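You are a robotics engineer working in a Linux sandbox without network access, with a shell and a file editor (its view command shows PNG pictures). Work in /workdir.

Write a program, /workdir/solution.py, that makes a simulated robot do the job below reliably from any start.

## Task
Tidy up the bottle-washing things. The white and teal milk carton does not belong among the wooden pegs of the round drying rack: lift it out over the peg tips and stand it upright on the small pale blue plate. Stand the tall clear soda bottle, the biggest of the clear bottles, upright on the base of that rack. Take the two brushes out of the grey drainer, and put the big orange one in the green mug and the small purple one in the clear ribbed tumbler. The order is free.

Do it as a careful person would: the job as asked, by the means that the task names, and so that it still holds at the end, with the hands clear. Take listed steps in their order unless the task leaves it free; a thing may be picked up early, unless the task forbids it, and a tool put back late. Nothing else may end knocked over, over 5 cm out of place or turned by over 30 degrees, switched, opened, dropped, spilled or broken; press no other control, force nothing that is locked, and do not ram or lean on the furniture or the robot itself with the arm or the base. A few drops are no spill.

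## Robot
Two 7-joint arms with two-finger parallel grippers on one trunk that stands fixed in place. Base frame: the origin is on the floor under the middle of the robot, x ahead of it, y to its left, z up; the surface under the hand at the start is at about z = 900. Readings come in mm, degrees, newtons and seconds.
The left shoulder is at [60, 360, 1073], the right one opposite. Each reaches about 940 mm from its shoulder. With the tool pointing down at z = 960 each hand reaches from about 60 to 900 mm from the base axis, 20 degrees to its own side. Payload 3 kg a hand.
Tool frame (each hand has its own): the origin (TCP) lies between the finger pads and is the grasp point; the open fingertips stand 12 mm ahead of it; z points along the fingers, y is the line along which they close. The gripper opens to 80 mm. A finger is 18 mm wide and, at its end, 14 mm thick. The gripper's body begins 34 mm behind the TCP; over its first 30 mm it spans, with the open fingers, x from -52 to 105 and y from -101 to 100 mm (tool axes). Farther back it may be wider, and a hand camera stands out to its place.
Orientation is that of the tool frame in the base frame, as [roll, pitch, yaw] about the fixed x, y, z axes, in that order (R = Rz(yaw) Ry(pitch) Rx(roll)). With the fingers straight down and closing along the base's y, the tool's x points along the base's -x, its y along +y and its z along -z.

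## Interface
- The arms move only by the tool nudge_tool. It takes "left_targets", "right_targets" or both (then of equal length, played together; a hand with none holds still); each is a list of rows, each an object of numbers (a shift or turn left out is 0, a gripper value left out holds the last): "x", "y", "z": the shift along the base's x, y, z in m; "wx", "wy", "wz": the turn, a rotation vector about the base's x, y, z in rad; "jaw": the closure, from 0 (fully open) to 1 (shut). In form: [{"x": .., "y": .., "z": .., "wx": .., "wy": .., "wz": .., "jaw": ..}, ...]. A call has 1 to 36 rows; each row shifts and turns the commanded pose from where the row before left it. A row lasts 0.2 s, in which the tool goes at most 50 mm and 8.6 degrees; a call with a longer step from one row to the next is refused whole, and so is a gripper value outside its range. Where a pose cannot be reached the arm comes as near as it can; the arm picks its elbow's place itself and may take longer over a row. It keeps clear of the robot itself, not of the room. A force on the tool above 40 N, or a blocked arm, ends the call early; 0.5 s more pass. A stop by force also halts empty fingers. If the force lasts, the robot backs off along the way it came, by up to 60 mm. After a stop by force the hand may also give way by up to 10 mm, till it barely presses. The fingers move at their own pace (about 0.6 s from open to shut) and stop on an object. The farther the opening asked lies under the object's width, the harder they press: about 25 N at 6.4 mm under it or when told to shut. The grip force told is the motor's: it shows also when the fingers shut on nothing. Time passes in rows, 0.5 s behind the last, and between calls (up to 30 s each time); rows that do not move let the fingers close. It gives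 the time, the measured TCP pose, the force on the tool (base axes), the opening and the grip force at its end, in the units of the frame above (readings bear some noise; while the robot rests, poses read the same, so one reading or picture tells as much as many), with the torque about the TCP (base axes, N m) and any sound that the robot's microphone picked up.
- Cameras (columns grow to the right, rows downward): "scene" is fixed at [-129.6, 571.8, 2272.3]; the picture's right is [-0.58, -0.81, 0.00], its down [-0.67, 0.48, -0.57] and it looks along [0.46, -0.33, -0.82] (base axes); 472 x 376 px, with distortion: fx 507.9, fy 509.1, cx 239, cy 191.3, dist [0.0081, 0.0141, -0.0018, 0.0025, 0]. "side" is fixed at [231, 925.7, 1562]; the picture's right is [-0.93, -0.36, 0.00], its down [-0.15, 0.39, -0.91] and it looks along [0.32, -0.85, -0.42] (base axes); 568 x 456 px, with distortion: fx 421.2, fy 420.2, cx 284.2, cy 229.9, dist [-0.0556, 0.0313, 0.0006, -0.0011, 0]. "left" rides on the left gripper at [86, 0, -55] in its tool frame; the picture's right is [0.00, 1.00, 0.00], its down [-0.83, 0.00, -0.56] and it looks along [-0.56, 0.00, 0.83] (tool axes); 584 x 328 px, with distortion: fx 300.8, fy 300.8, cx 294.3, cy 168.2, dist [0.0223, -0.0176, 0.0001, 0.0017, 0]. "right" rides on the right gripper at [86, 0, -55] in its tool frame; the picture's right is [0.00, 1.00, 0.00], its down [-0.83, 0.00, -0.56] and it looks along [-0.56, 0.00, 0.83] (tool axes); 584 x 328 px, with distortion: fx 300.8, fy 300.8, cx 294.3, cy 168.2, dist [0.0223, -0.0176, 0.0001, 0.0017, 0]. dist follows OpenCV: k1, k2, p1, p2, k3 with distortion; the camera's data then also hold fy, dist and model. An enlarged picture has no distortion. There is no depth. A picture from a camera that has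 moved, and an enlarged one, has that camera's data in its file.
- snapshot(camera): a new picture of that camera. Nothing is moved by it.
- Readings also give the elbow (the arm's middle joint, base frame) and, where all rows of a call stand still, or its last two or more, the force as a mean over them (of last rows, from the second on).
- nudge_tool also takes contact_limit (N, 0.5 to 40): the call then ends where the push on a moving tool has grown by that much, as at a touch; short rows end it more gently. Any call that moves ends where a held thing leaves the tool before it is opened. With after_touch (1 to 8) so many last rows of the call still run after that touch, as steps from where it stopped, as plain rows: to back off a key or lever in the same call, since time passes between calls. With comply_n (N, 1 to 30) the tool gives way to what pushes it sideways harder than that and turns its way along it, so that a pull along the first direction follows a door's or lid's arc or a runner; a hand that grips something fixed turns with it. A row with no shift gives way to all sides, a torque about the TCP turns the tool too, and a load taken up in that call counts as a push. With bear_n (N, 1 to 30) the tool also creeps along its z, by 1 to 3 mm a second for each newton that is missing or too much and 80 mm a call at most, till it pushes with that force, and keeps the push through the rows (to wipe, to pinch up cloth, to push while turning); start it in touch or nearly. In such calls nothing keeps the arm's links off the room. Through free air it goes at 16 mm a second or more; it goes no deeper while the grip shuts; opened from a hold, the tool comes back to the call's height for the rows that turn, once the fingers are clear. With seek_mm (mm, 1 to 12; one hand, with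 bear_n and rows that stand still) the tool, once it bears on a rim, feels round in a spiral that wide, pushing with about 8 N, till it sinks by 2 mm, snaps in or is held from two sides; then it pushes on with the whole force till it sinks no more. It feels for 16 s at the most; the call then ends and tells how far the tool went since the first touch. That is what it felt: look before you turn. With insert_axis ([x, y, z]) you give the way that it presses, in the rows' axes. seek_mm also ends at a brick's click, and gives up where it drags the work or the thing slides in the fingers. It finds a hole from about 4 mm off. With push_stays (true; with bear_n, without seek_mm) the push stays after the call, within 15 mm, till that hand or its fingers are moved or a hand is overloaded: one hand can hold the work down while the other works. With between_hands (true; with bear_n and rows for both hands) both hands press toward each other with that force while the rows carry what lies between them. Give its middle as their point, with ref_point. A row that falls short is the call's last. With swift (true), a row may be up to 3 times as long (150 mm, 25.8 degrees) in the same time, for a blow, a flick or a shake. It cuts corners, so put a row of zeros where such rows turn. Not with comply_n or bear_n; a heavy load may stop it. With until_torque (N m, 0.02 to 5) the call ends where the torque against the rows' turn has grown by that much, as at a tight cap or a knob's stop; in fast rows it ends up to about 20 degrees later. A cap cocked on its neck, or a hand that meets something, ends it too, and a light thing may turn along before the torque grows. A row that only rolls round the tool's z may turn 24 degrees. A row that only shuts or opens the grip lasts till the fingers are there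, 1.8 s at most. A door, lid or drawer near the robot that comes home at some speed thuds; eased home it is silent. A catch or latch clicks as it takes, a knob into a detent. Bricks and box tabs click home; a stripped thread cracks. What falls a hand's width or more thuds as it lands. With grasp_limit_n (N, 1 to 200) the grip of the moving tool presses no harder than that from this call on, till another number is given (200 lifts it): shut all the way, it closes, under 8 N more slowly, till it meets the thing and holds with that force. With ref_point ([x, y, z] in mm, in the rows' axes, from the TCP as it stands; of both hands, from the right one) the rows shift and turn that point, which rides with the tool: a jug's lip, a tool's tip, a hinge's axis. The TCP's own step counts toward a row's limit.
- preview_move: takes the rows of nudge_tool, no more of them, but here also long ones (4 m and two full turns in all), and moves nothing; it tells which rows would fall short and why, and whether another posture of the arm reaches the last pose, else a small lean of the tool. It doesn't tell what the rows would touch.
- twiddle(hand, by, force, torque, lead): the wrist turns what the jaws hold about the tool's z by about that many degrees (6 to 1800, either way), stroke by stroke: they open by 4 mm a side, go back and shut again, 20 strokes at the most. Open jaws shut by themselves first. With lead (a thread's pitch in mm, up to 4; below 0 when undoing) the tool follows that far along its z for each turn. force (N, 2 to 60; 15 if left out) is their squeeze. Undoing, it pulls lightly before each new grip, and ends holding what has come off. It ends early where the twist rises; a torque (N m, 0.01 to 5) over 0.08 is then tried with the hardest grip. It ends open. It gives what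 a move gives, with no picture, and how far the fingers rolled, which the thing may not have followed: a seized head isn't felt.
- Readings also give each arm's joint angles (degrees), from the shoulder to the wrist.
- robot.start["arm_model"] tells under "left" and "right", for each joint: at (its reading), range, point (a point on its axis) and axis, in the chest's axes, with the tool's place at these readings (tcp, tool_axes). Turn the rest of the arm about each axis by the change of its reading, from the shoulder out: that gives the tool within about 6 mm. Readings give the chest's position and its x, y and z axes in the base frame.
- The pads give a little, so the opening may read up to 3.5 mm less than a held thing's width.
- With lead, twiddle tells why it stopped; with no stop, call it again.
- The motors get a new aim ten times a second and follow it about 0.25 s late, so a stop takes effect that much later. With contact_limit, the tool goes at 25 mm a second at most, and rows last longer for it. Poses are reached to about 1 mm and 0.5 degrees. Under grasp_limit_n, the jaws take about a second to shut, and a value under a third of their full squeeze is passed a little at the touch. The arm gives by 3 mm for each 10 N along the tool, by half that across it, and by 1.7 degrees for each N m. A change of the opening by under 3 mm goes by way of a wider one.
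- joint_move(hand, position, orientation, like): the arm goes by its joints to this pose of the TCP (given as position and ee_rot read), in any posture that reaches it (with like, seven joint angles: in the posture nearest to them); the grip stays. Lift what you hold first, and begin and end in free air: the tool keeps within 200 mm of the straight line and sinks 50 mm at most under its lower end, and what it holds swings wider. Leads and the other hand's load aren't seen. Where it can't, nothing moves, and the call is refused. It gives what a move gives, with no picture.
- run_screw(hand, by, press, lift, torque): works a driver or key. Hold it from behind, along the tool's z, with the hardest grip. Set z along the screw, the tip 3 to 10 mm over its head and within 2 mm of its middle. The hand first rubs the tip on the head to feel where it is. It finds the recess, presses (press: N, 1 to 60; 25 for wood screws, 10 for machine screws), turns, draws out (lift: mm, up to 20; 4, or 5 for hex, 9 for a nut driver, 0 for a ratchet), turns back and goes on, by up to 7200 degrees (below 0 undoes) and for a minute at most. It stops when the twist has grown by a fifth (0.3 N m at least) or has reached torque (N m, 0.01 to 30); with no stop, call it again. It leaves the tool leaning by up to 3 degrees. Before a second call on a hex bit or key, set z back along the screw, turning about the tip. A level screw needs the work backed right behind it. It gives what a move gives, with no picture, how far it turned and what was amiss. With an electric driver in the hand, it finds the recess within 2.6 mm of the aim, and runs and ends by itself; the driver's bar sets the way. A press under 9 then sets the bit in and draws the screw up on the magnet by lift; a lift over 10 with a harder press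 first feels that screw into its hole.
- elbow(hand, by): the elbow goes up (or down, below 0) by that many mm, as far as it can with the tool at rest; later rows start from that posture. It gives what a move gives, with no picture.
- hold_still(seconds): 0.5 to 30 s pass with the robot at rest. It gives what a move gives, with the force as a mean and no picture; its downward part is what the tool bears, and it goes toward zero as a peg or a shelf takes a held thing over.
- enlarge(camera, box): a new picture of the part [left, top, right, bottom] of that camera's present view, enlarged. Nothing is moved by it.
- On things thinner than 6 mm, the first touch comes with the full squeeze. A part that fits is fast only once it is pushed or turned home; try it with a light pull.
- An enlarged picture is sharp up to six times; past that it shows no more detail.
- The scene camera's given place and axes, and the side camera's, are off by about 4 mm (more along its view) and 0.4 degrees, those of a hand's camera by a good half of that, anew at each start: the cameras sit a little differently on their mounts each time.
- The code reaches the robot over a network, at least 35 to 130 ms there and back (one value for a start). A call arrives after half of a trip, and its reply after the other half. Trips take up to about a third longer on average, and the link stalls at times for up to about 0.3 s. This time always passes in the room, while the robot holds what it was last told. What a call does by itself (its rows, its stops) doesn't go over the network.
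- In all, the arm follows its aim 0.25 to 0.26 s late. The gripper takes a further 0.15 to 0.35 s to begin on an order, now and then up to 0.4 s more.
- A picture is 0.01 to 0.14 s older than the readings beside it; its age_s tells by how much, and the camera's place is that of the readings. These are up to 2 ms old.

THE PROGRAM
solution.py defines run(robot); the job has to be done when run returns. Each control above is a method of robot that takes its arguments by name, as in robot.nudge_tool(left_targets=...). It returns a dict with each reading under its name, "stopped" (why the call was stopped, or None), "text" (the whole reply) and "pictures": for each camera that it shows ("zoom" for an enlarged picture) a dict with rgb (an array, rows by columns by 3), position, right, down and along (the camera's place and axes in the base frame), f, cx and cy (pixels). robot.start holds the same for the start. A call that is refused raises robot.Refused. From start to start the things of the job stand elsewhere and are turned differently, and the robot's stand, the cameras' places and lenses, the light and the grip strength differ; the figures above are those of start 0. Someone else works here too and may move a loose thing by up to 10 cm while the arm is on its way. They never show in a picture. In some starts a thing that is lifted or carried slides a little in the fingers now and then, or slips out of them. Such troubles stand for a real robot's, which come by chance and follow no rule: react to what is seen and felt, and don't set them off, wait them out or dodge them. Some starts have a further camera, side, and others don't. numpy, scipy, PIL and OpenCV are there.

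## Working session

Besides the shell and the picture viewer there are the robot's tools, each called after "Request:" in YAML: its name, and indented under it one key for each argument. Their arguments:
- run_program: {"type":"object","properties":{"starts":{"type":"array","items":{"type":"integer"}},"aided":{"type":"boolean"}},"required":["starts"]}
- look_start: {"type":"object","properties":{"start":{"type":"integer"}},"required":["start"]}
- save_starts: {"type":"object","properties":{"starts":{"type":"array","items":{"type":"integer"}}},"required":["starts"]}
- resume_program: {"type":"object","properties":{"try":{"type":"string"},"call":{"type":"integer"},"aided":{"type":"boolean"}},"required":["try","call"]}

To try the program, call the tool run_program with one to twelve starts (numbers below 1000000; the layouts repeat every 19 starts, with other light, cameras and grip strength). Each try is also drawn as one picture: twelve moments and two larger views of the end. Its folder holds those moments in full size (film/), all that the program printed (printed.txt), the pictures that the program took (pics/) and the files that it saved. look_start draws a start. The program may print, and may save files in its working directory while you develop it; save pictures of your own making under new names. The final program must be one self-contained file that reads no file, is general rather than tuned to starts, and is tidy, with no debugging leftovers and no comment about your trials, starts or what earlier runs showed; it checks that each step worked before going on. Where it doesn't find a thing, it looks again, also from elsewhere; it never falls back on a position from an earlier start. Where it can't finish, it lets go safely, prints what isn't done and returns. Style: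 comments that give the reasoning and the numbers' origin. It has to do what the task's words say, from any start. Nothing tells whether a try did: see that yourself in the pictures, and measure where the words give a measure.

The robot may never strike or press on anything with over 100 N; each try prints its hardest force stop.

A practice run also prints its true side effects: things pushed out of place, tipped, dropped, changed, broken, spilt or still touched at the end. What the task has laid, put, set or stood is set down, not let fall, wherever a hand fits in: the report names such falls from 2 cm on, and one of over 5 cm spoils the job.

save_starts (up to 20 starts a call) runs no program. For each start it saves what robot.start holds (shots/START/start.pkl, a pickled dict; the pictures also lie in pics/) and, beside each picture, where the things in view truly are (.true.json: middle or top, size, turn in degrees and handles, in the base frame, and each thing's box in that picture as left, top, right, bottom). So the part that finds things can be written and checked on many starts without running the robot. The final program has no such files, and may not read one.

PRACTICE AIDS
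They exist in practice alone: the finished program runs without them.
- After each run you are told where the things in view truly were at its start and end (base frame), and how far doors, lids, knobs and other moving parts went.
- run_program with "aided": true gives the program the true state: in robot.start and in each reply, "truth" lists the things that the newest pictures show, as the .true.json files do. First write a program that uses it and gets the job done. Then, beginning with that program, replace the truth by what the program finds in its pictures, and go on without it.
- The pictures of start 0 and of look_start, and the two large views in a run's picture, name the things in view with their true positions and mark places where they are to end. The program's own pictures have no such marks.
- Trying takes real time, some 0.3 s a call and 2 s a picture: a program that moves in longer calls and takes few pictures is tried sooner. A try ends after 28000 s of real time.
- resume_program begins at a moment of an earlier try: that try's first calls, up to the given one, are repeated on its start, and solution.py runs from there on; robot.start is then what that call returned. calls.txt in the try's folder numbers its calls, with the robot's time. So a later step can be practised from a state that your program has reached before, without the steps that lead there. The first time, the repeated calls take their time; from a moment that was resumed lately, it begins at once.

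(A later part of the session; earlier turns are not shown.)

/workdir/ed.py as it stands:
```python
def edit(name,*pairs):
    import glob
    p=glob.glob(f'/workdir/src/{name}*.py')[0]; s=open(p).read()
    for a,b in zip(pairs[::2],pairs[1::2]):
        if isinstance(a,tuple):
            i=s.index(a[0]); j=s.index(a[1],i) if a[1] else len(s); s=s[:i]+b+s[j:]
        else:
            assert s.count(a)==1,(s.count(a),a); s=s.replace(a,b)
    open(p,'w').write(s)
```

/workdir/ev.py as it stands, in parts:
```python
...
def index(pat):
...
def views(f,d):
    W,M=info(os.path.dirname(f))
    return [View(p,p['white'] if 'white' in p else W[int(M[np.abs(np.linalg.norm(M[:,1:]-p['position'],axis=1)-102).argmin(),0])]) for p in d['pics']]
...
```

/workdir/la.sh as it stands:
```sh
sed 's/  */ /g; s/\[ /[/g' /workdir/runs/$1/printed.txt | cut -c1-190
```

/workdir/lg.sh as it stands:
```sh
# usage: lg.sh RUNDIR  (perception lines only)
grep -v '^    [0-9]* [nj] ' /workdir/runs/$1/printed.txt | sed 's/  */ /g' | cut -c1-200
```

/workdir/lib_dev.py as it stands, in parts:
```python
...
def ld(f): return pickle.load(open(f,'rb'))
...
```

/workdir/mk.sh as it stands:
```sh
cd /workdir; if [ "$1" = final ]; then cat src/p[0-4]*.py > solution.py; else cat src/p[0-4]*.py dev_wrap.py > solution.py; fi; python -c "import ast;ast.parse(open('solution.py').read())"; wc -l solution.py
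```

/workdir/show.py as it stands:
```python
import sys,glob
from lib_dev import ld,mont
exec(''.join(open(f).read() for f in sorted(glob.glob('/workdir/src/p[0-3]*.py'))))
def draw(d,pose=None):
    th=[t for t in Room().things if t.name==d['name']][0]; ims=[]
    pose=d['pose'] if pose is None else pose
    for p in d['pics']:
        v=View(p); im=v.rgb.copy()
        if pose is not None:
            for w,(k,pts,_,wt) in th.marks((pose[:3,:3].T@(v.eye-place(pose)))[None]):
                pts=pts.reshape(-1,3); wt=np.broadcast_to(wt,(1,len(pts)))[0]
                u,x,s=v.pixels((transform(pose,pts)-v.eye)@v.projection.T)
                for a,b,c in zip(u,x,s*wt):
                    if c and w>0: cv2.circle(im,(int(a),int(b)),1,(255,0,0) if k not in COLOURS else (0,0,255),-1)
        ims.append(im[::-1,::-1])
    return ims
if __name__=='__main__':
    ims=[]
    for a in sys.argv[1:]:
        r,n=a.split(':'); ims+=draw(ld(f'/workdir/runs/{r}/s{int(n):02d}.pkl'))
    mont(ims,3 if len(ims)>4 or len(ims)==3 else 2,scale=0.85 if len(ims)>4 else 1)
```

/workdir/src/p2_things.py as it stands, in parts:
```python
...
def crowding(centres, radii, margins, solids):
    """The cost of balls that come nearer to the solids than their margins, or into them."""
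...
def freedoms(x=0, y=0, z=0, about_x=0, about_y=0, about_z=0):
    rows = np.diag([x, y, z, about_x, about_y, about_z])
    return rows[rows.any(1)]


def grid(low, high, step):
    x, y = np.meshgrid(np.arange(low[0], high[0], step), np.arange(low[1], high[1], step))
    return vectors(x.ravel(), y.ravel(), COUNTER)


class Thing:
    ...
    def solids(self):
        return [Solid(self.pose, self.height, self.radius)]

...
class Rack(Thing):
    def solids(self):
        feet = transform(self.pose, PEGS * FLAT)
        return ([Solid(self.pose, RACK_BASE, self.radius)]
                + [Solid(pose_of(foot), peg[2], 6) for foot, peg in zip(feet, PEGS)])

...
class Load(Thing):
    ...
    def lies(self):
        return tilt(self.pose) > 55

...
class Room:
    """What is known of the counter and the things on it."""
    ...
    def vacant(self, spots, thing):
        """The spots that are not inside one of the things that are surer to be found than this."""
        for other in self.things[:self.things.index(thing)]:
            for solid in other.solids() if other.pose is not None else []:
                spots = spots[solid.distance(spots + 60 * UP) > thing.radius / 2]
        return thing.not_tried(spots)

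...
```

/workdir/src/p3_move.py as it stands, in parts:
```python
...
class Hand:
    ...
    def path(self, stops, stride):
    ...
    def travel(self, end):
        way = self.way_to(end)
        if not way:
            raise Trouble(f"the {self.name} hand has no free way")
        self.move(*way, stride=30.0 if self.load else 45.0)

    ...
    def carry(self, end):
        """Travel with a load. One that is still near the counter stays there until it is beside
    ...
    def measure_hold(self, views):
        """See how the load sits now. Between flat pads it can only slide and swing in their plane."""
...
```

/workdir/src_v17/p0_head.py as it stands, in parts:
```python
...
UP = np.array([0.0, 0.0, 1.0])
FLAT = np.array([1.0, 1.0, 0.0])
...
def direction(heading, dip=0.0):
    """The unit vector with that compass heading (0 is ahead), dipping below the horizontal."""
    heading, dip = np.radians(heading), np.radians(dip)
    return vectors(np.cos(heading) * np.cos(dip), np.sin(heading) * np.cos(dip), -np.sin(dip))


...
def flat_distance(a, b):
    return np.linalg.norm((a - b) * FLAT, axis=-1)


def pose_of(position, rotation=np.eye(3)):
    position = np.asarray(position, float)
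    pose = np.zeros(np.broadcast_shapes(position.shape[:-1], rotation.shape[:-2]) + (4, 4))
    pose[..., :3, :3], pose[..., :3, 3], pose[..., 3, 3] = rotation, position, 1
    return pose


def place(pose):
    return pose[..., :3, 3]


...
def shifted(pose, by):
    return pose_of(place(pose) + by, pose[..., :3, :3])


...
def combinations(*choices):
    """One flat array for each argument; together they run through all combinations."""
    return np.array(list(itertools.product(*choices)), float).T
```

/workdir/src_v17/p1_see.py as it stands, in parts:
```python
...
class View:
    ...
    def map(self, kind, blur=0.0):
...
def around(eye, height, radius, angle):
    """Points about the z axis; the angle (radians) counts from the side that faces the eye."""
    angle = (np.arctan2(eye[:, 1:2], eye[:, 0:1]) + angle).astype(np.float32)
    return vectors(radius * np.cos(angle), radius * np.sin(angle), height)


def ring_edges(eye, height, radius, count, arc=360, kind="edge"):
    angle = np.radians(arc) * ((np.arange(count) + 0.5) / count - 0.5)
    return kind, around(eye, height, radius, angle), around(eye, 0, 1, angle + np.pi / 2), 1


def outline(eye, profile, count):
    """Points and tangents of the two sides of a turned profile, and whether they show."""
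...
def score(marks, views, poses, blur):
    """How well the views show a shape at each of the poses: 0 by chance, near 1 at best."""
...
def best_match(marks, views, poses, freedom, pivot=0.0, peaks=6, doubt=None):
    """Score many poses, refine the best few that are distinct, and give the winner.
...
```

```bash
cd /workdir && for s in 0 11 12 14 15 16; do sh la.sh 020_start$s | grep -A5 DROP | grep 'DROP\|true milk\| n [lr] ' | head -3 | cut -c1-48 | tr '\n' '|'; echo; done; python - <<'E'
from ed import edit
edit('p3',
('''    def carry(self, end):''','''    def measure_hold('''),
'''    def carry(self, end):
        """Travel with a load. The carton and the bottle change their height over free counter
        just beside the rack. So they are low for most of the way, and have the best chance to
        land on their foot should they slip."""
        load, rack = self.load, self.room.rack
        foot, goal = place(load.pose), place(end @ self.hold)
        if abs(goal[2] - foot[2]) > 100 and not isinstance(load, Brush) and not load.lies():
            spots = place(rack.pose) + direction(range(0, 360, 10)) * (rack.radius + load.radius + 30)
            balls = spots[:, None] + np.outer([0, load.height / 2], UP)
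            costs = ((flat_distance(spots, foot) + flat_distance(spots, goal)) / 100
                     + crowding(balls, load.radius, 25.0, self.room.solids(without=[load])))
            beside = shifted(self.pose, (spots[costs.argmin()] - foot) * FLAT)
            self.travel(beside)
            self.travel(shifted(beside, (goal - foot) * UP))
        self.travel(end)

''')
E
sh mk.sh
```

```text
DROP milk carton 0.68| true milk carton [392 76 1005] -38 11| 51 n l t93 [370 110 1154] p74 h-39 F [0 0 0] w |
DROP milk carton 0.87| true milk carton [397 160 1004] 68 5| 51 n r t98 [398 149 1131] p89 h59 F [0 0 0] w 8|
DROP milk carton 0.16| true milk carton [368 15 946] 15 90| 51 n r t92 [429 -105 1310] p89 h-24 F [0 1 0] w|
DROP milk carton 0.44| true milk carton [496 1 995] 8 0| 51 n r t97 [486 0 1247] p74 h8 F [0 0 0] w 79.8|
DROP milk carton 0.49| true milk carton [235 -39 663] -109 161| 79 n l t138 [437 46 1212] p74 h-35 F [0 -1 0] w|
DROP milk carton 0.18| true milk carton [559 186 936] -17 87| 51 n l t98 [506 15 1280] p75 h-44 F [0 -1 0] w |
1538 solution.py
```

Request:
run_program:
  starts: [201,202,203,204,205,206,207,208,209,210]

```text
start 201: the program ran to its end; ended at 469 s after 318 calls; force stops 0; side effects: none; picture: runs/021_start201/film.png
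truly, at the start (base frame, mm): milk carton middle [500.0, -200.0, 1017.0], turned -37.0 degrees; dessert plate middle [402.0, 158.0, 909.0], turned -76.0 degrees; soda bottle middle [263.0, -452.0, 1012.0], turned -47.0 degrees; bottle drying rack middle [500.0, -200.0, 1000.0], turned -90.0 degrees; bottle brush middle [784.0, 325.0, 1020.0], turned -90.0 degrees; green plastic mug middle [792.0, -87.0, 959.0], turned 90.0 degrees; teat brush middle [764.0, 340.0, 990.0], turned -90.0 degrees; ribbed tumbler middle [840.0, -23.0, 968.0], turned -90.0 degrees; dish soap bottle pump middle [817.0, 178.0, 1164.0], slid to -0.0 (shut 0.0, open 14.0)
truly, at the end (base frame, mm): milk carton middle [407.0, 157.0, 1002.0], turned 60.0 degrees; dessert plate middle [402.0, 159.0, 909.0], turned -76.0 degrees; soda bottle middle [502.0, -200.0, 1034.0], turned 83.0 degrees; bottle drying rack middle [500.0, -199.0, 1000.0], turned -90.0 degrees; bottle brush middle [760.0, -106.0, 1015.0], turned -107.0 degrees; green plastic mug middle [792.0, -87.0, 959.0], turned 90.0 degrees; teat brush middle [842.0, -10.0, 987.0], turned -62.0 degrees; ribbed tumbler middle [840.0, -23.0, 968.0], turned -90.0 degrees; blue baby bottle teat middle [580.0, -445.0, 1061.0], turned -90.0 degrees; pink baby bottle teat middle [575.0, -535.0, 1061.0], turned -90.0 degrees
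truly, parts that move: dish soap bottle pump slides from 0 (shut) to 14 (open) mm: -0 at the start, -0 to -0 on the way, -0 at the end; bottle warmer dial turns from 0 (shut) to 110 (open) degrees: 0 at the start, 0 to 0 on the way, 0 at the end; kitchen tap spout turns from 0 (shut) to 75 (open) degrees: 0 at the start, 0 to 0 on the way, 0 at the end; kitchen tap lever turns from 0 (shut) to 28 (open) degrees: -0 at the start, -0 to -0 on the way, -0 at the end; steam steriliser lid turns from 0 (shut) to 88 (open) degrees: -0 at the start, -0 to -0 on the way, -0 at the end; formula water dispenser amount dial turns from 0 (shut) to 110 (open) degrees: 0 at the start, 0 to 0 on the way, 0 at the end

start 202: the program ran to its end; ended at 453 s after 311 calls; force stops 0; side effects: none; picture: runs/021_start202/film.png
truly, at the start (base frame, mm): milk carton middle [500.0, -150.0, 1017.0], turned -37.0 degrees; dessert plate middle [426.0, 114.0, 909.0], turned -102.0 degrees; soda bottle middle [300.0, -297.0, 1012.0], turned -85.0 degrees; bottle drying rack middle [500.0, -150.0, 1000.0], turned -90.0 degrees; bottle brush middle [784.0, 375.0, 1020.0], turned -90.0 degrees; green plastic mug middle [792.0, -38.0, 959.0], turned 90.0 degrees; teat brush middle [764.0, 390.0, 990.0], turned -90.0 degrees; ribbed tumbler middle [670.0, 6.0, 968.0], turned -166.0 degrees; dish soap bottle pump middle [817.0, 228.0, 1164.0], slid to -0.0 (shut 0.0, open 14.0)
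truly, at the end (base frame, mm): milk carton middle [426.0, 115.0, 1000.0], turned -28.0 degrees; dessert plate middle [426.0, 115.0, 909.0], turned -102.0 degrees; soda bottle middle [498.0, -149.0, 1034.0], turned -54.0 degrees; bottle drying rack middle [500.0, -148.0, 1000.0], turned -91.0 degrees; bottle brush middle [779.0, -86.0, 1014.0], turned -136.0 degrees; green plastic mug middle [792.0, -38.0, 959.0], turned 90.0 degrees; teat brush middle [659.0, 8.0, 987.0], turned -133.0 degrees; ribbed tumbler middle [670.0, 6.0, 968.0], turned -166.0 degrees; pink baby bottle teat middle [575.0, -485.0, 1061.0], turned -90.0 degrees; blue baby bottle teat middle [580.0, -395.0, 1061.0], turned -90.0 degrees
truly, parts that move: dish soap bottle pump slides from 0 (shut) to 14 (open) mm: -0 at the start, -0 to -0 on the way, -0 at the end; bottle warmer dial turns from 0 (shut) to 110 (open) degrees: 0 at the start, 0 to 0 on the way, 0 at the end; kitchen tap spout turns from 0 (shut) to 75 (open) degrees: 0 at the start, 0 to 0 on the way, 0 at the end; kitchen tap lever turns from 0 (shut) to 28 (open) degrees: -0 at the start, -0 to -0 on the way, -0 at the end; steam steriliser lid turns from 0 (shut) to 88 (open) degrees: -0 at the start, -0 to -0 on the way, -0 at the end

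start 203: the program ran to its end; ended at 444 s after 309 calls; force stops 0; side effects: none; picture: runs/021_start203/film.png
truly, at the start (base frame, mm): milk carton middle [600.0, -200.0, 1017.0], turned -37.0 degrees; dessert plate middle [463.0, 43.0, 909.0], turned 63.0 degrees; soda bottle middle [469.0, -373.0, 1012.0], turned -133.0 degrees; bottle drying rack middle [600.0, -200.0, 1000.0], turned -90.0 degrees; bottle brush middle [884.0, 325.0, 1020.0], turned -90.0 degrees; green plastic mug middle [892.0, -87.0, 959.0], turned 90.0 degrees; teat brush middle [864.0, 340.0, 990.0], turned -90.0 degrees; ribbed tumbler middle [827.0, 28.0, 968.0], turned -89.0 degrees
truly, at the end (base frame, mm): milk carton middle [464.0, 41.0, 1000.0], turned 52.0 degrees; dessert plate middle [463.0, 42.0, 909.0], turned 64.0 degrees; soda bottle middle [599.0, -199.0, 1034.0], turned -113.0 degrees; bottle drying rack middle [600.0, -200.0, 1000.0], turned -91.0 degrees; bottle brush middle [860.0, -113.0, 1014.0], turned -99.0 degrees; green plastic mug middle [892.0, -87.0, 959.0], turned 90.0 degrees; teat brush middle [830.0, 38.0, 987.0], turned -82.0 degrees; ribbed tumbler middle [827.0, 28.0, 968.0], turned -89.0 degrees
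truly, parts that move: dish soap bottle pump slides from 0 (shut) to 14 (open) mm: -0 at the start, -0 to -0 on the way, -0 at the end; bottle warmer dial turns from 0 (shut) to 110 (open) degrees: 0 at the start, 0 to 0 on the way, 0 at the end; kitchen tap spout turns from 0 (shut) to 75 (open) degrees: 0 at the start, 0 to 0 on the way, 0 at the end; kitchen tap lever turns from 0 (shut) to 28 (open) degrees: -0 at the start, -0 to -0 on the way, -0 at the end

start 204: the program ran to its end; ended at 457 s after 309 calls; force stops 0; side effects: none; picture: runs/021_start204/film.png
truly, at the start (base frame, mm): milk carton middle [550.0, -150.0, 1017.0], turned -37.0 degrees; dessert plate middle [450.0, 139.0, 909.0], turned -13.0 degrees; soda bottle middle [429.0, -404.0, 1012.0], turned -23.0 degrees; bottle drying rack middle [550.0, -150.0, 1000.0], turned -90.0 degrees; bottle brush middle [834.0, 375.0, 1020.0], turned -90.0 degrees; green plastic mug middle [842.0, -38.0, 959.0], turned 90.0 degrees; teat brush middle [814.0, 390.0, 990.0], turned -90.0 degrees; ribbed tumbler middle [890.0, 27.0, 968.0], turned -90.0 degrees; dish soap bottle pump middle [867.0, 228.0, 1164.0], slid to -0.0 (shut 0.0, open 14.0); blue baby bottle teat middle [630.0, -395.0, 1061.0], turned -90.0 degrees
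truly, at the end (base frame, mm): milk carton middle [448.0, 137.0, 1002.0], turned 50.0 degrees; dessert plate middle [450.0, 139.0, 909.0], turned -12.0 degrees; soda bottle middle [549.0, -148.0, 1034.0], turned -3.0 degrees; bottle drying rack middle [550.0, -150.0, 1000.0], turned -90.0 degrees; bottle brush middle [810.0, -54.0, 1014.0], turned -95.0 degrees; green plastic mug middle [842.0, -38.0, 959.0], turned 90.0 degrees; teat brush middle [883.0, 36.0, 987.0], turned -72.0 degrees; ribbed tumbler middle [890.0, 27.0, 968.0], turned -90.0 degrees; pink baby bottle teat middle [625.0, -485.0, 1061.0], turned -90.0 degrees; blue baby bottle teat middle [630.0, -395.0, 1061.0], turned -90.0 degrees
truly, parts that move: dish soap bottle pump slides from 0 (shut) to 14 (open) mm: -0 at the start, -0 to -0 on the way, -0 at the end; kitchen tap spout turns from 0 (shut) to 75 (open) degrees: 0 at the start, 0 to 0 on the way, 0 at the end; kitchen tap lever turns from 0 (shut) to 28 (open) degrees: -0 at the start, -0 to -0 on the way, -0 at the end; steam steriliser lid turns from 0 (shut) to 88 (open) degrees: -0 at the start, -0 to -0 on the way, -0 at the end; bottle warmer dial turns from 0 (shut) to 110 (open) degrees: 0 at the start, 0 to 0 on the way, 0 at the end

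start 205: the program ran to its end; ended at 490 s after 311 calls; force stops 0; side effects: none; picture: runs/021_start205/film.png
truly, at the start (base frame, mm): milk carton middle [550.0, -150.0, 1017.0], turned -37.0 degrees; dessert plate middle [455.0, 118.0, 909.0], turned 180.0 degrees; soda bottle middle [425.0, -527.0, 1012.0], turned -12.0 degrees; bottle drying rack middle [550.0, -150.0, 1000.0], turned -90.0 degrees; bottle brush middle [834.0, 375.0, 1020.0], turned -90.0 degrees; green plastic mug middle [842.0, -37.0, 959.0], turned 90.0 degrees; teat brush middle [814.0, 390.0, 990.0], turned -90.0 degrees; ribbed tumbler middle [727.0, -18.0, 968.0], turned 21.0 degrees; dish soap bottle pump middle [867.0, 228.0, 1164.0], slid to -0.0 (shut 0.0, open 14.0); blue baby bottle teat middle [630.0, -395.0, 1061.0], turned -90.0 degrees
truly, at the end (base frame, mm): milk carton middle [455.0, 118.0, 1000.0], turned 50.0 degrees; dessert plate middle [455.0, 118.0, 909.0], turned 179.0 degrees; soda bottle middle [546.0, -148.0, 1034.0], turned 38.0 degrees; bottle drying rack middle [550.0, -150.0, 1000.0], turned -90.0 degrees; bottle brush middle [814.0, -72.0, 1014.0], turned -135.0 degrees; green plastic mug middle [842.0, -37.0, 959.0], turned 90.0 degrees; teat brush middle [716.0, -23.0, 987.0], turned -135.0 degrees; ribbed tumbler middle [727.0, -18.0, 968.0], turned 22.0 degrees; pink baby bottle teat middle [625.0, -485.0, 1061.0], turned -90.0 degrees; blue baby bottle teat middle [630.0, -395.0, 1061.0], turned -90.0 degrees
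truly, parts that move: dish soap bottle pump slides from 0 (shut) to 14 (open) mm: -0 at the start, -0 to -0 on the way, -0 at the end; bottle warmer dial turns from 0 (shut) to 110 (open) degrees: 0 at the start, 0 to 0 on the way, 0 at the end; kitchen tap spout turns from 0 (shut) to 75 (open) degrees: 0 at the start, 0 to 0 on the way, 0 at the end; kitchen tap lever turns from 0 (shut) to 28 (open) degrees: -0 at the start, -0 to -0 on the way, -0 at the end; steam steriliser lid turns from 0 (shut) to 88 (open) degrees: -0 at the start, -0 to -0 on the way, -0 at the end; steam steriliser start button slides from 0 (shut) to 3 (open) mm: -0 at the start, -0 to -0 on the way, -0 at the end

start 206: the program ran to its end; ended at 692 s after 469 calls; force stops 0; side effects: none; picture: runs/021_start206/film.png
truly, at the start (base frame, mm): milk carton middle [600.0, -100.0, 1017.0], turned -37.0 degrees; dessert plate middle [518.0, 272.0, 909.0], turned 11.0 degrees; soda bottle middle [386.0, -433.0, 1012.0], turned 149.0 degrees; bottle drying rack middle [600.0, -100.0, 1000.0], turned -90.0 degrees; bottle brush middle [884.0, 425.0, 1020.0], turned -90.0 degrees; green plastic mug middle [892.0, 12.0, 959.0], turned 90.0 degrees; teat brush middle [864.0, 440.0, 990.0], turned -90.0 degrees; ribbed tumbler middle [940.0, 77.0, 968.0], turned -90.0 degrees
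truly, at the end (base frame, mm): milk carton middle [518.0, 273.0, 1000.0], turned -9.0 degrees; dessert plate middle [518.0, 273.0, 909.0], turned 11.0 degrees; soda bottle middle [597.0, -99.0, 1034.0], turned 180.0 degrees; bottle drying rack middle [600.0, -100.0, 1000.0], turned -90.0 degrees; bottle brush middle [860.0, -9.0, 1015.0], turned -77.0 degrees; green plastic mug middle [892.0, 12.0, 959.0], turned 90.0 degrees; teat brush middle [933.0, 87.0, 987.0], turned -62.0 degrees; ribbed tumbler middle [940.0, 77.0, 968.0], turned -90.0 degrees
truly, parts that move: dish soap bottle pump slides from 0 (shut) to 14 (open) mm: -0 at the start, -0 to -0 on the way, -0 at the end; kitchen tap spout turns from 0 (shut) to 75 (open) degrees: 0 at the start, 0 to 0 on the way, 0 at the end; kitchen tap lever turns from 0 (shut) to 28 (open) degrees: -0 at the start, -0 to -0 on the way, -0 at the end; steam steriliser lid turns from 0 (shut) to 88 (open) degrees: -0 at the start, -0 to -0 on the way, -0 at the end; bottle warmer dial turns from 0 (shut) to 110 (open) degrees: 0 at the start, 0 to 0 on the way, 0 at the end; steam steriliser start button slides from 0 (shut) to 3 (open) mm: -0 at the start, -0 to -0 on the way, -0 at the end

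start 207: the program ran to its end; ended at 443 s after 309 calls; force stops 0; side effects: none; picture: runs/021_start207/film.png
truly, at the start (base frame, mm): milk carton middle [500.0, -100.0, 1017.0], turned -37.0 degrees; dessert plate middle [411.0, 121.0, 909.0], turned -109.0 degrees; soda bottle middle [391.0, -300.0, 1012.0], turned 127.0 degrees; bottle drying rack middle [500.0, -100.0, 1000.0], turned -90.0 degrees; bottle brush middle [784.0, 425.0, 1020.0], turned -90.0 degrees; green plastic mug middle [792.0, 12.0, 959.0], turned 90.0 degrees; teat brush middle [764.0, 440.0, 990.0], turned -90.0 degrees; ribbed tumbler middle [684.0, 88.0, 968.0], turned -66.0 degrees; blue baby bottle teat middle [580.0, -345.0, 1061.0], turned -90.0 degrees; pink baby bottle teat middle [575.0, -435.0, 1061.0], turned -90.0 degrees; blue baby bottle middle [580.0, -345.0, 975.0], turned -90.0 degrees
truly, at the end (base frame, mm): milk carton middle [405.0, 119.0, 1003.0], turned -40.0 degrees; dessert plate middle [411.0, 121.0, 909.0], turned -109.0 degrees; soda bottle middle [497.0, -105.0, 1034.0], turned 147.0 degrees; bottle drying rack middle [498.0, -103.0, 1000.0], turned -90.0 degrees; bottle brush middle [775.0, -33.0, 1014.0], turned -93.0 degrees; green plastic mug middle [792.0, 13.0, 959.0], turned 90.0 degrees; teat brush middle [687.0, 100.0, 986.0], turned -92.0 degrees; ribbed tumbler middle [684.0, 88.0, 968.0], turned -66.0 degrees; pink baby bottle teat middle [575.0, -435.0, 1061.0], turned -90.0 degrees; blue baby bottle teat middle [580.0, -345.0, 1061.0], turned -90.0 degrees; steam steriliser lid middle [684.0, -620.0, 1152.0], turned to -0.0 degrees (shut 0.0, open 88.0)
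truly, parts that move: steam steriliser lid turns from 0 (shut) to 88 (open) degrees: -0 at the start, -0 to -0 on the way, -0 at the end; dish soap bottle pump slides from 0 (shut) to 14 (open) mm: -0 at the start, -0 to -0 on the way, -0 at the end; bottle warmer dial turns from 0 (shut) to 110 (open) degrees: 0 at the start, 0 to 0 on the way, 0 at the end; kitchen tap spout turns from 0 (shut) to 75 (open) degrees: 0 at the start, 0 to 0 on the way, 0 at the end; kitchen tap lever turns from 0 (shut) to 28 (open) degrees: -0 at the start, -0 to -0 on the way, -0 at the end

start 208: the program ran to its end; ended at 451 s after 313 calls; force stops 0; side effects: none; picture: runs/021_start208/film.png
truly, at the start (base frame, mm): milk carton middle [550.0, -150.0, 1017.0], turned -37.0 degrees; dessert plate middle [469.0, 122.0, 909.0], turned -171.0 degrees; soda bottle middle [444.0, -345.0, 1012.0], turned 21.0 degrees; bottle drying rack middle [550.0, -150.0, 1000.0], turned -90.0 degrees; bottle brush middle [834.0, 375.0, 1020.0], turned -90.0 degrees; green plastic mug middle [842.0, -38.0, 959.0], turned 90.0 degrees; teat brush middle [814.0, 390.0, 990.0], turned -90.0 degrees; ribbed tumbler middle [890.0, 27.0, 968.0], turned -90.0 degrees; dish soap bottle pump middle [867.0, 228.0, 1164.0], slid to -0.0 (shut 0.0, open 14.0)
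truly, at the end (base frame, mm): milk carton middle [467.0, 121.0, 1000.0], turned 48.0 degrees; dessert plate middle [468.0, 121.0, 909.0], turned -171.0 degrees; soda bottle middle [549.0, -147.0, 1034.0], turned 41.0 degrees; bottle drying rack middle [550.0, -151.0, 1000.0], turned -90.0 degrees; bottle brush middle [810.0, -63.0, 1014.0], turned -106.0 degrees; green plastic mug middle [842.0, -38.0, 959.0], turned 90.0 degrees; teat brush middle [878.0, 32.0, 988.0], turned -80.0 degrees; ribbed tumbler middle [890.0, 27.0, 968.0], turned -90.0 degrees; pink baby bottle teat middle [625.0, -485.0, 1061.0], turned -90.0 degrees; blue baby bottle teat middle [630.0, -395.0, 1061.0], turned -90.0 degrees
truly, parts that move: dish soap bottle pump slides from 0 (shut) to 14 (open) mm: -0 at the start, -0 to -0 on the way, -0 at the end; bottle warmer dial turns from 0 (shut) to 110 (open) degrees: 0 at the start, 0 to 0 on the way, 0 at the end; kitchen tap spout turns from 0 (shut) to 75 (open) degrees: 0 at the start, 0 to 0 on the way, 0 at the end; kitchen tap lever turns from 0 (shut) to 28 (open) degrees: -0 at the start, -0 to -0 on the way, -0 at the end; steam steriliser lid turns from 0 (shut) to 88 (open) degrees: -0 at the start, -0 to -0 on the way, -0 at the end

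start 209: the program ran to its end; ended at 564 s after 394 calls; force stops 0; side effects: none; picture: runs/021_start209/film.png
truly, at the start (base frame, mm): milk carton middle [500.0, -100.0, 1017.0], turned -37.0 degrees; dessert plate middle [361.0, 142.0, 909.0], turned 83.0 degrees; soda bottle middle [404.0, -438.0, 1012.0], turned 84.0 degrees; bottle drying rack middle [500.0, -100.0, 1000.0], turned -90.0 degrees; bottle brush middle [784.0, 425.0, 1020.0], turned -90.0 degrees; green plastic mug middle [792.0, 13.0, 959.0], turned 90.0 degrees; teat brush middle [764.0, 440.0, 990.0], turned -90.0 degrees; ribbed tumbler middle [840.0, 77.0, 968.0], turned -90.0 degrees
truly, at the end (base frame, mm): milk carton middle [363.0, 145.0, 1000.0], turned -40.0 degrees; dessert plate middle [362.0, 143.0, 909.0], turned 83.0 degrees; soda bottle middle [499.0, -94.0, 1034.0], turned 134.0 degrees; bottle drying rack middle [499.0, -99.0, 1000.0], turned -91.0 degrees; bottle brush middle [766.0, -26.0, 1014.0], turned -135.0 degrees; green plastic mug middle [792.0, 13.0, 959.0], turned 90.0 degrees; teat brush middle [839.0, 90.0, 987.0], turned -59.0 degrees; ribbed tumbler middle [840.0, 77.0, 968.0], turned -90.0 degrees; pink baby bottle teat middle [575.0, -435.0, 1061.0], turned -90.0 degrees; blue baby bottle teat middle [580.0, -345.0, 1061.0], turned -90.0 degrees; steam steriliser lid middle [684.0, -620.0, 1152.0], turned to -0.0 degrees (shut 0.0, open 88.0)
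truly, parts that move: steam steriliser lid turns from 0 (shut) to 88 (open) degrees: -0 at the start, -0 to -0 on the way, -0 at the end; dish soap bottle pump slides from 0 (shut) to 14 (open) mm: -0 at the start, -0 to -0 on the way, -0 at the end; bottle warmer dial turns from 0 (shut) to 110 (open) degrees: 0 at the start, 0 to 0 on the way, 0 at the end; kitchen tap spout turns from 0 (shut) to 75 (open) degrees: 0 at the start, 0 to 0 on the way, 0 at the end; kitchen tap lever turns from 0 (shut) to 28 (open) degrees: -0 at the start, -0 to -0 on the way, -0 at the end; formula water dispenser amount dial turns from 0 (shut) to 110 (open) degrees: 0 at the start, 0 to 0 on the way, 0 at the end; steam steriliser start button slides from 0 (shut) to 3 (open) mm: -0 at the start, -0 to -0 on the way, -0 at the end; probe thermometer power button slides from 0 (shut) to 2 (open) mm: -0 at the start, -0 to -0 on the way, -0 at the end

start 210: the program ran to its end; ended at 468 s after 311 calls; force stops 0; side effects: none; picture: runs/021_start210/film.png
truly, at the start (base frame, mm): milk carton middle [500.0, -100.0, 1017.0], turned -37.0 degrees; dessert plate middle [414.0, 244.0, 909.0], turned -63.0 degrees; soda bottle middle [279.0, -314.0, 1012.0], turned 171.0 degrees; bottle drying rack middle [500.0, -100.0, 1000.0], turned -90.0 degrees; bottle brush middle [784.0, 425.0, 1020.0], turned -90.0 degrees; green plastic mug middle [792.0, 12.0, 959.0], turned 90.0 degrees; teat brush middle [764.0, 440.0, 990.0], turned -90.0 degrees; ribbed tumbler middle [683.0, 21.0, 968.0], turned 143.0 degrees; dish soap bottle pump middle [817.0, 278.0, 1164.0], slid to -0.0 (shut 0.0, open 14.0)
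truly, at the end (base frame, mm): milk carton middle [410.0, 239.0, 1003.0], turned -21.0 degrees; dessert plate middle [415.0, 244.0, 909.0], turned -64.0 degrees; soda bottle middle [499.0, -98.0, 1034.0], turned -157.0 degrees; bottle drying rack middle [500.0, -97.0, 1000.0], turned -91.0 degrees; bottle brush middle [778.0, -35.0, 1014.0], turned -116.0 degrees; green plastic mug middle [792.0, 13.0, 959.0], turned 90.0 degrees; teat brush middle [673.0, 29.0, 987.0], turned -92.0 degrees; ribbed tumbler middle [683.0, 21.0, 968.0], turned 143.0 degrees; pink baby bottle teat middle [575.0, -435.0, 1061.0], turned -90.0 degrees; blue baby bottle teat middle [580.0, -345.0, 1061.0], turned -90.0 degrees; steam steriliser lid middle [684.0, -620.0, 1152.0], turned to -0.0 degrees (shut 0.0, open 88.0)
truly, parts that move: dish soap bottle pump slides from 0 (shut) to 14 (open) mm: -0 at the start, -0 to -0 on the way, -0 at the end; steam steriliser lid turns from 0 (shut) to 88 (open) degrees: -0 at the start, -0 to -0 on the way, -0 at the end; bottle warmer dial turns from 0 (shut) to 110 (open) degrees: 0 at the start, 0 to 0 on the way, 0 at the end; kitchen tap spout turns from 0 (shut) to 75 (open) degrees: 0 at the start, 0 to 0 on the way, 0 at the end; kitchen tap lever turns from 0 (shut) to 28 (open) degrees: -0 at the start, -0 to -0 on the way, -0 at the end
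```

```bash
cd /workdir; cp -r src src_v21; for s in 206 209; do echo == $s; sh la.sh 021_start$s | grep -B2 'Trouble\|While\|met some' | sed 's/ q \[[-0-9 ]*\]//' | cut -c1-120; sh lg.sh 021_start$s | grep 'BAD\|SHORT' | cut -c1-70 | head -6; done; grep -c 'BAD' runs/021_*/printed.txt | sed 's/.*start//; s/.printed.txt//' | tr '\n' ' '; for s in 201 202 203 207 210; do sh la.sh 021_start$s | grep -A5 'hold.*carton' | grep ' n ' | sed 's/ q \[[-0-9 ]*\]//' | cut -c1-60 | head -2 | tr '\n' '|'; echo; done
```

```text
== 206
 hold 31 purple brush 0.39 before at [949 79 1138] tilt 12 after at [943 80 1138] tilt 12 foot shift [1 1 -3]
 look 32 tumbler 0.12 at [388 -282 967] tilt 0 0.4s BAD
Trouble with the purple brush: the tumbler is not to be seen.
--
 375 SHORT left hand would fall short: row 16 (row 16: the arm is stretched; short by 4.0 mm and 0.0 degrees; no clear p
 376 SHORT left hand would fall short: row 19 (row 19: the arm is stretched; short by 4.0 mm and 0.0 degrees; no clear p
Trouble with the purple brush: the left hand has no free way.
 look 18 tumbler 0.21 at [943 79 967] tilt 0 0.2s BAD
 look 20 tumbler 0.19 at [1079 -106 967] tilt 0 0.4s BAD
 look 23 tumbler 0.14 at [387 27 967] tilt 0 0.2s BAD
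 look 26 tumbler 0.21 at [640 -73 967] tilt 0 0.2s BAD
 look 29 tumbler 0.20 at [ 817 -532 967] tilt 0 0.3s BAD
 look 32 tumbler 0.12 at [ 388 -282 967] tilt 0 0.4s BAD
== 209
 190 n r t291 [437 -531 1326] p79 h11 F [0 0 0] w 80.2 
 look 28 tumbler 0.17 at [592 -346 967] tilt 0 0.3s BAD
Trouble with the purple brush: the tumbler is not to be seen.
 56 SHORT right hand would fall short: row 6, 7 (row 6: the arm would 
 57 SHORT right hand would fall short: row 7 (row 7: the arm would mee
 58 SHORT right hand would fall short: row 6, 7 (row 6: the arm would 
 59 SHORT right hand would fall short: row 7 (row 7: the arm would mee
 look 19 tumbler 0.27 at [842 76 967] tilt 0 0.3s BAD
 look 20 tumbler 0.26 at [842 77 967] tilt 0 0.4s BAD
201:1 202:0 203:0 204:0 205:0 206:6 207:0 208:0 209:6 210:0  186 n r t294 [399 153 1111] p74 h59 F [0 0 -11] w 60.1 | 187 n r t296 [400 154 1079] p74 h59 F [0 -1 -10] w 60.1 ght|
 180 n l t283 [420 114 1110] p73 h-30 F [0 0 -10] w 60.0 | 181 n l t285 [419 114 1080] p73 h-30 F [0 0 -10] w 60.0 ft |
 178 n r t281 [454 39 1114] p74 h49 F [0 -1 -10] w 60.2 | 179 n r t283 [455 38 1080] p74 h50 F [0 -1 -9] w 60.2 ght h|
 179 n l t285 [400 121 1112] p74 h-39 F [0 0 -10] w 60.0 | 180 n l t287 [400 121 1079] p73 h-39 F [-1 0 -9] w 60.0 ft |
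 180 n l t293 [404 237 1110] p71 h-20 F [0 -1 -10] w 60.2 | 181 n l t295 [404 238 1080] p70 h-20 F [-1 1 -8] w 60.2 ft |
```

```bash
cd /workdir && python show.py 021_start206:18 021_start209:19 021_start209:20; grep -h 'look.*tumbler' runs/021_*/printed.txt | awk '{printf "%s ", $4}'; echo; sh lg.sh 021_start209 | grep 'look.*tumbler' | cut -c1-50 | head -5;  sh la.sh 021_start206 | grep -B9 'no free way' | cut -c1-130 | head -8; sh la.sh 021_start209 | grep -B2 -A5 ' 56 SHORT' | cut -c1-150
```

```text
0.28 0.31 0.37 0.35 0.36 0.58 0.52 0.52 0.53 0.54 0.56 0.46 0.43 0.33 0.35 0.31 0.32 0.53 0.49 0.50 0.54 0.39 0.21 0.19 0.14 0.21 0.20 0.12 0.34 0.33 0.41 0.31 0.53 0.55 0.49 0.49 0.41 0.37 0.38 0.36 0.30 0.38 0.27 0.26 0.29 0.13 0.19 0.17 0.35 0.50 0.57 0.46 0.50 
 look 15 tumbler 0.30 at [838 73 967] tilt 0 0.4s 
 look 18 tumbler 0.38 at [835 71 967] tilt 0 0.2s 
 look 19 tumbler 0.27 at [842 76 967] tilt 0 0.3s 
 look 20 tumbler 0.26 at [842 77 967] tilt 0 0.4s 
 look 22 tumbler 0.29 at [843 78 967] tilt 0 0.2s 
 368 n l t539 [827 384 1114] p54 h-22 F [0 0 0] w 52.9 q [-12 23 13 92 -25 32 -23] 
 369 n l t540 [831 386 1106] p54 h-22 F [0 0 1] w 52.9 q [-12 24 13 92 -25 31 -23] 
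 370 n l t543 [862 396 1057] p54 h-22 F [0 -1 0] w 52.9 q [-13 33 13 85 -28 29 -22] 
 371 n l t544 [862 396 1057] p54 h-22 F [0 1 0] w 5.3 q [-13 33 13 85 -28 29 -22] 
 372 n l t547 [862 397 1184] p54 h-22 F [1 0 0] w 5.2 q [-14 29 16 74 -22 44 -29] 
 373 SHORT left hand would fall short: row 19 (row 19: the arm is stretched; short by 4.0 mm and 0.0 degrees; no clear posture rea
 374 SHORT left hand would fall short: row 20 (row 20: the arm is stretched; short by 5.0 mm and 0.0 degrees; no clear posture rea
 375 SHORT left hand would fall short: row 16 (row 16: the arm is stretched; short by 4.0 mm and 0.0 degrees; no clear posture rea
 51 n l t98 [741 -37 1226] p31 h-64 F [0 0 -1] w 16.1 q [38 20 -8 90 48 16 -79] 
 53 n r t102 [535 -192 1279] p59 h36 F [0 0 1] w 80.2 q [34 -27 -14 125 1 51 -16] 
 56 SHORT right hand would fall short: row 6, 7 (row 6: the arm would meet the other arm; short by 25.0 mm and 4.0 degrees; no clear posture reaches t
 57 SHORT right hand would fall short: row 7 (row 7: the arm would meet the other arm; short by 31.0 mm and 6.0 degrees; no clear posture reaches the 
 58 SHORT right hand would fall short: row 6, 7 (row 6: the arm would meet the other arm; short by 14.0 mm and 2.0 degrees; no clear posture reaches t
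 59 SHORT right hand would fall short: row 7 (row 7: the arm would meet the other arm; short by 36.0 mm and 7.0 degrees; no clear posture reaches the 
 61 n r t106 [310 -122 1475] p68 h12 F [0 0 0] w 80.2 q [28 -33 11 93 -3 100 26] 
 65 n r t110 [349 -428 1379] p89 h0 F [0 1 0] w 80.2 q [22 -40 -18 105 -12 112 3] 
```

View /workdir/v/m.png

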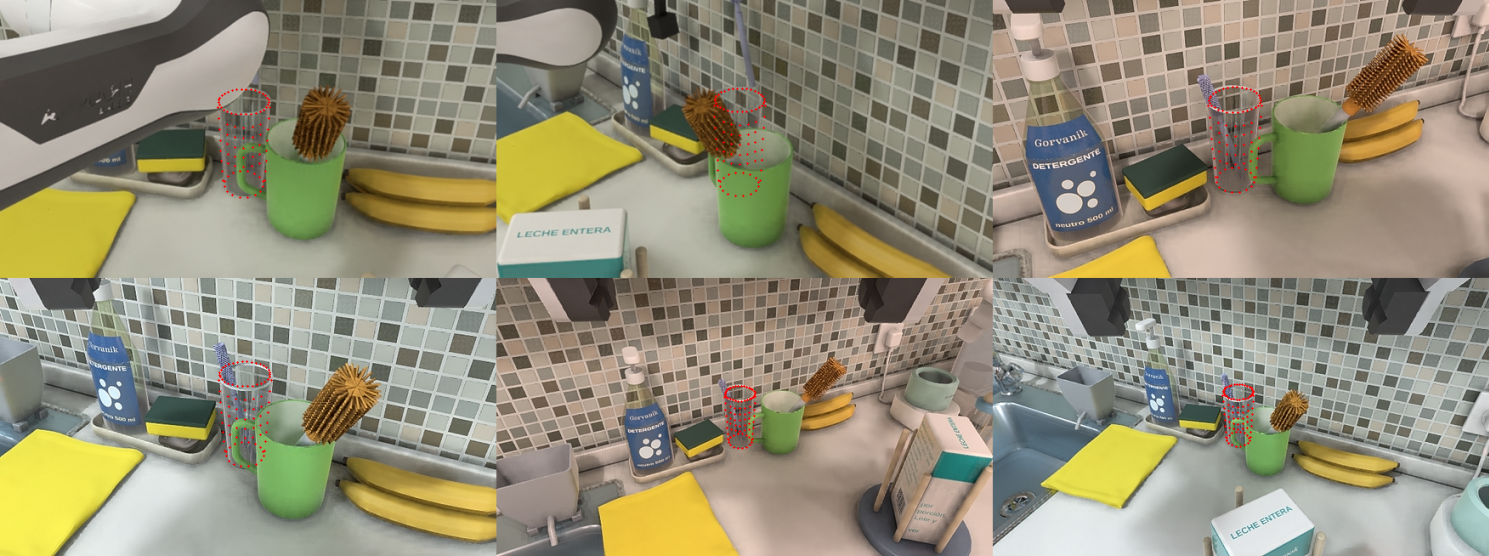

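```bash
cd /workdir && cat > e6.py <<'E'
import sys; sys.argv=['']
from ev import *
import pickle
def two(f):
    d=ld(f); room=Room(); th=room.tumbler; V=views(f,d)
    t=d['truth'].get('ribbed tumbler')
    for o in room.things: o.pose=d['known'].get(o.name)
    if t: c=np.array(t['centre'])
    else:
        c=place(ld(sorted(glob.glob(os.path.dirname(f)+'/s[0-9][0-9].pkl'))[-1])['known']['tumbler'])
    spots=room.vacant(grid(d['low'],d['high'],6),th); dist=flat_distance(spots,c)
    out=[]
    for sel in (dist<10,dist>45):
        if not sel.any(): out.append(None); continue
        p,q=best_match(th.marks,V,pose_of(spots[sel]),freedoms(3,3),peaks=1 if sel.sum()<30 else 4)
        out.append([q]+[score(lambda e:[(1,th.marks(e)[i][1])],V,p[None],1.2)[0] for i in range(len(th.marks(np.ones((1,3)))))])
    return f,d['kind'],d['wall']-c[0]<90,out
if __name__=='__main__':
    I=[p for pat in ('01[2345]_*','021_*') for p,k,l in index(pat) if 'tumbler' in l]
    with Pool(2) as P: R=P.map(two,I)
    np.set_printoptions(precision=2,suppress=True)
    for kind in ('look','guess'):
        for back in (1,0):
            T=np.array([r[3][0] for r in R if r[1]==kind and r[2]==back and r[3][0]]); print(kind,'true back',back,len(T),np.percentile(T[:,0],[0,3,10,50]),'groups',T[:,1:].mean(0),T[:,1:].std(0))
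        F=np.array([r[3][1] for r in R if r[1]==kind]); print(kind,'false',len(F),np.percentile(F[:,0],[50,90,97,100]),F[:,1:].mean(0),F[:,1:].std(0))
        print('  margins',np.sort([r[3][0][0]-r[3][1][0] for r in R if r[1]==kind and r[3][0]])[:10])
E
python e6.py; cat runs/01[2345]_*/printed.txt runs/021_*/printed.txt | python -c "
import sys,re,collections,numpy as np
D=collections.defaultdict(list)
for l in sys.stdin:
    m=re.match(r' +(look|hold|confirm) (?:\d+ )?([a-z ]+) (\d\.\d\d)',l)
    if m: D[m[1],m[2]].append(float(m[3]))
for k,v in sorted(D.items()): print(k,len(v),np.sort(v)[:7].tolist(),np.percentile(v,[10,50]).round(2))"
```

```text
look true back 1 75 [0.18 0.26 0.31 0.39] groups [0.5  0.12 0.31 0.3 ] [0.12 0.05 0.08 0.07]
look true back 0 104 [0.31 0.33 0.38 0.47] groups [0.49 0.36 0.54 0.41] [0.12 0.08 0.08 0.08]
look false 189 [0.18 0.22 0.25 0.31] [0.19 0.05 0.23 0.2 ] [0.08 0.08 0.12 0.14]
  margins [-0.01  0.02  0.09  0.09  0.11  0.11  0.12  0.12  0.12  0.13]
guess true back 1 28 [0.14 0.14 0.14 0.3 ] groups [0.39 0.1  0.18 0.2 ] [0.14 0.06 0.04 0.04]
guess true back 0 30 [0.29 0.3  0.3  0.37] groups [0.46 0.27 0.4  0.23] [0.09 0.07 0.05 0.04]
guess false 58 [0.23 0.25 0.26 0.27] [0.28 0.02 0.26 0.2 ] [0.13 0.1  0.14 0.2 ]
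  margins [-0.09 -0.09 -0.09 -0.09  0.01  0.01  0.01  0.01  0.02  0.03]
('confirm', 'milk carton') 28 [0.45, 0.47, 0.55, 0.55, 0.55, 0.56, 0.62] [0.55 0.78]
('confirm', 'orange brush') 23 [0.51, 0.53, 0.54, 0.56, 0.58, 0.58, 0.58] [0.54 0.61]
('confirm', 'purple brush') 25 [0.61, 0.64, 0.68, 0.69, 0.69, 0.71, 0.71] [0.68 0.74]
('confirm', 'soda bottle') 22 [0.45, 0.47, 0.5, 0.53, 0.56, 0.57, 0.6] [0.5  0.72]
('hold', 'milk carton') 46 [0.35, 0.38, 0.52, 0.53, 0.54, 0.56, 0.56] [0.55 0.62]
('hold', 'orange brush') 48 [0.28, 0.3, 0.37, 0.38, 0.38, 0.39, 0.39] [0.39 0.56]
('hold', 'purple brush') 52 [0.33, 0.37, 0.39, 0.39, 0.4, 0.45, 0.45] [0.45 0.58]
('hold', 'soda bottle') 45 [0.37, 0.38, 0.38, 0.39, 0.39, 0.39, 0.41] [0.39 0.45]
('look', 'drying rack') 175 [0.49, 0.49, 0.52, 0.54, 0.54, 0.54, 0.54] [0.58 0.68]
('look', 'milk carton') 166 [0.3, 0.41, 0.45, 0.46, 0.47, 0.5, 0.51] [0.58 0.7 ]
('look', 'mug') 180 [0.52, 0.53, 0.53, 0.54, 0.54, 0.55, 0.55] [0.59 0.68]
('look', 'orange brush') 164 [0.0, 0.0, 0.51, 0.51, 0.54, 0.55, 0.55] [0.57 0.62]
('look', 'plate') 183 [0.4, 0.42, 0.44, 0.46, 0.46, 0.47, 0.47] [0.49 0.57]
('look', 'purple brush') 163 [0.0, 0.0, 0.0, 0.0, 0.0, 0.0, 0.0] [0.65 0.75]
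('look', 'soda bottle') 155 [0.35, 0.37, 0.37, 0.37, 0.39, 0.4, 0.4] [0.42 0.48]
('look', 'tumbler') 189 [0.12, 0.13, 0.14, 0.17, 0.19, 0.19, 0.2] [0.31 0.44]
```

```bash
cd /workdir && sed -i 's/out.append(\[q\]+\(.*\))$/out.append([q]+\1); P0=place(p)-c*0-[d["wall"]-900,(d.get("sink") or d["known"]["drying rack"][1,3]+450)-350,0]/; s/return f,d\[.kind.\],d\[.wall.\]-c\[0\]<90,out/return f,d["kind"],d["wall"]-c[0]<90,out,P0/' e6.py && cat >> e6.py <<'E'
        RR=sorted([r for r in R if r[1]==kind],key=lambda r:-r[3][1][0])
        print('  false at',*['%.2f(%d,%d)'%(r[3][1][0],*r[4][:2]) for r in RR[:16]])
        print('  worst',*['%s %.2f'%(r[0][14:-4].replace('/s',':'),r[3][0][0]) for r in sorted([r for r in RR if r[3][0]],key=lambda r:r[3][0][0])[:7]])
E
python e6.py | grep 'false at\|worst'
```

```text
  false at 0.31(655,-58) 0.30(643,-61) 0.30(584,-69) 0.28(618,216) 0.26(751,54) 0.25(605,-20) 0.25(979,-1) 0.25(712,54) 0.25(564,-80) 0.25(613,216) 0.24(962,-30) 0.24(973,-53) 0.24(721,52) 0.23(862,13) 0.23(970,57) 0.23(666,159)
  worst 021_start206:20 0.18 021_start206:18 0.21 021_start209:20 0.26 021_start209:19 0.27 021_start201:15 0.28 021_start209:22 0.29 021_start209:15 0.30
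  false at 0.27(716,-543) 0.26(204,-44) 0.25(703,-552) 0.25(711,-387) 0.25(720,-545) 0.25(199,-12) 0.25(192,-43) 0.25(709,-546) 0.25(704,-552) 0.25(704,-552) 0.25(711,-389) 0.25(713,-383) 0.24(715,-387) 0.24(724,-467) 0.24(713,-381) 0.24(716,-547)
  worst 021_start206:21 0.14 021_start206:24 0.14 021_start206:27 0.14 021_start206:30 0.14 021_start209:21 0.24 021_start209:23 0.24 021_start209:25 0.24
```

```bash
cd /workdir && cat > e7.py <<'E'
import sys; A=sys.argv[1:]; sys.argv=['']
import ev
from ev import *
import e6
def mk(w,r=32.3,h=134):
    def marks(eye):
        height, angle = combinations([55, 70, 85, 100, 115], np.radians([-40, -20, 0, 20, 40]))
        G=[ring_edges(eye, h, r, 32, kind="gleam"), ring_edges(eye, 1, 27.5, 16),("edge", *outline(eye, [(0, 28.5), (135, 34)], 8)),
           ("edge", around(eye, height, 32, angle), UP[None], 1), ring_edges(eye, 134, 23, 24, kind="gleam"),ring_edges(eye, 134, 42, 24, kind="gleam"),
           ("edge", *outline(eye, [(30, 38), (135, 42)], 8)), ("gleam", around(eye, height, 32, angle), UP[None], 1)]
        return [(a,g) for a,g in zip(w,G) if a]
    return marks
def job(a):
    f,v=a; ev.tumbler_marks=eval(v); return e6.two(f)
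if __name__=='__main__':
    I=[p for pat in ('01[45]_*','021_*') for p,k,l in index(pat) if 'tumbler' in l and not ('206' in p and k=='guess' and 's06' not in p)]
    np.set_printoptions(precision=2,suppress=True)
    for v in A:
        with Pool(2) as P: R=P.map(job,[(f,v) for f in I])
        print(v)
        for kind in ('look','guess'):
            T=np.array([r[3][0][0] for r in R if r[1]==kind and r[3][0]]); F=np.array([r[3][1][0] for r in R if r[1]==kind])
            print('  ',kind,'true',np.percentile(T,[0,3,10,50]),'false',np.percentile(F,[50,90,97,100]),'margin',np.percentile([r[3][0][0]-r[3][1][0] for r in R if r[1]==kind and r[3][0]],[0,3,10,25]),flush=True)
E
timeout 570 python e7.py 'mk([.5,.1,.15,.25])' 'mk([.7,.1,.1,.1])' 'mk([.55,.2,.15,.1,-.15,-.15,-.1])' 'mk([.55,.15,.15,.2,0,0,-.2])'
```

```text
mk([.5,.1,.15,.25])
   look true [0.18 0.28 0.32 0.43] false [0.18 0.22 0.24 0.31] margin [-0.01  0.11  0.15  0.19]
   guess true [0.24 0.24 0.25 0.35] false [0.23 0.25 0.26 0.27] margin [0.01 0.01 0.02 0.05]
mk([.7,.1,.1,.1])
   look true [0.16 0.28 0.32 0.45] false [0.19 0.24 0.29 0.34] margin [-0.1   0.09  0.15  0.18]
   guess true [0.25 0.25 0.27 0.38] false [0.3  0.37 0.38 0.39] margin [-0.03 -0.02 -0.02  0.02]
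mk([.55,.2,.15,.1,-.15,-.15,-.1])
   look true [0.14 0.25 0.31 0.44] false [0.17 0.2  0.25 0.28] margin [-0.08  0.07  0.15  0.21]
   guess true [0.19 0.21 0.21 0.36] false [0.22 0.24 0.27 0.28] margin [-0.05 -0.   -0.    0.08]
mk([.55,.15,.15,.2,0,0,-.2])
   look true [0.15 0.3  0.35 0.46] false [0.19 0.25 0.29 0.32] margin [-0.12  0.09  0.14  0.2 ]
   guess true [0.25 0.25 0.26 0.39] false [0.23 0.26 0.27 0.28] margin [0.03 0.03 0.05 0.09]
```

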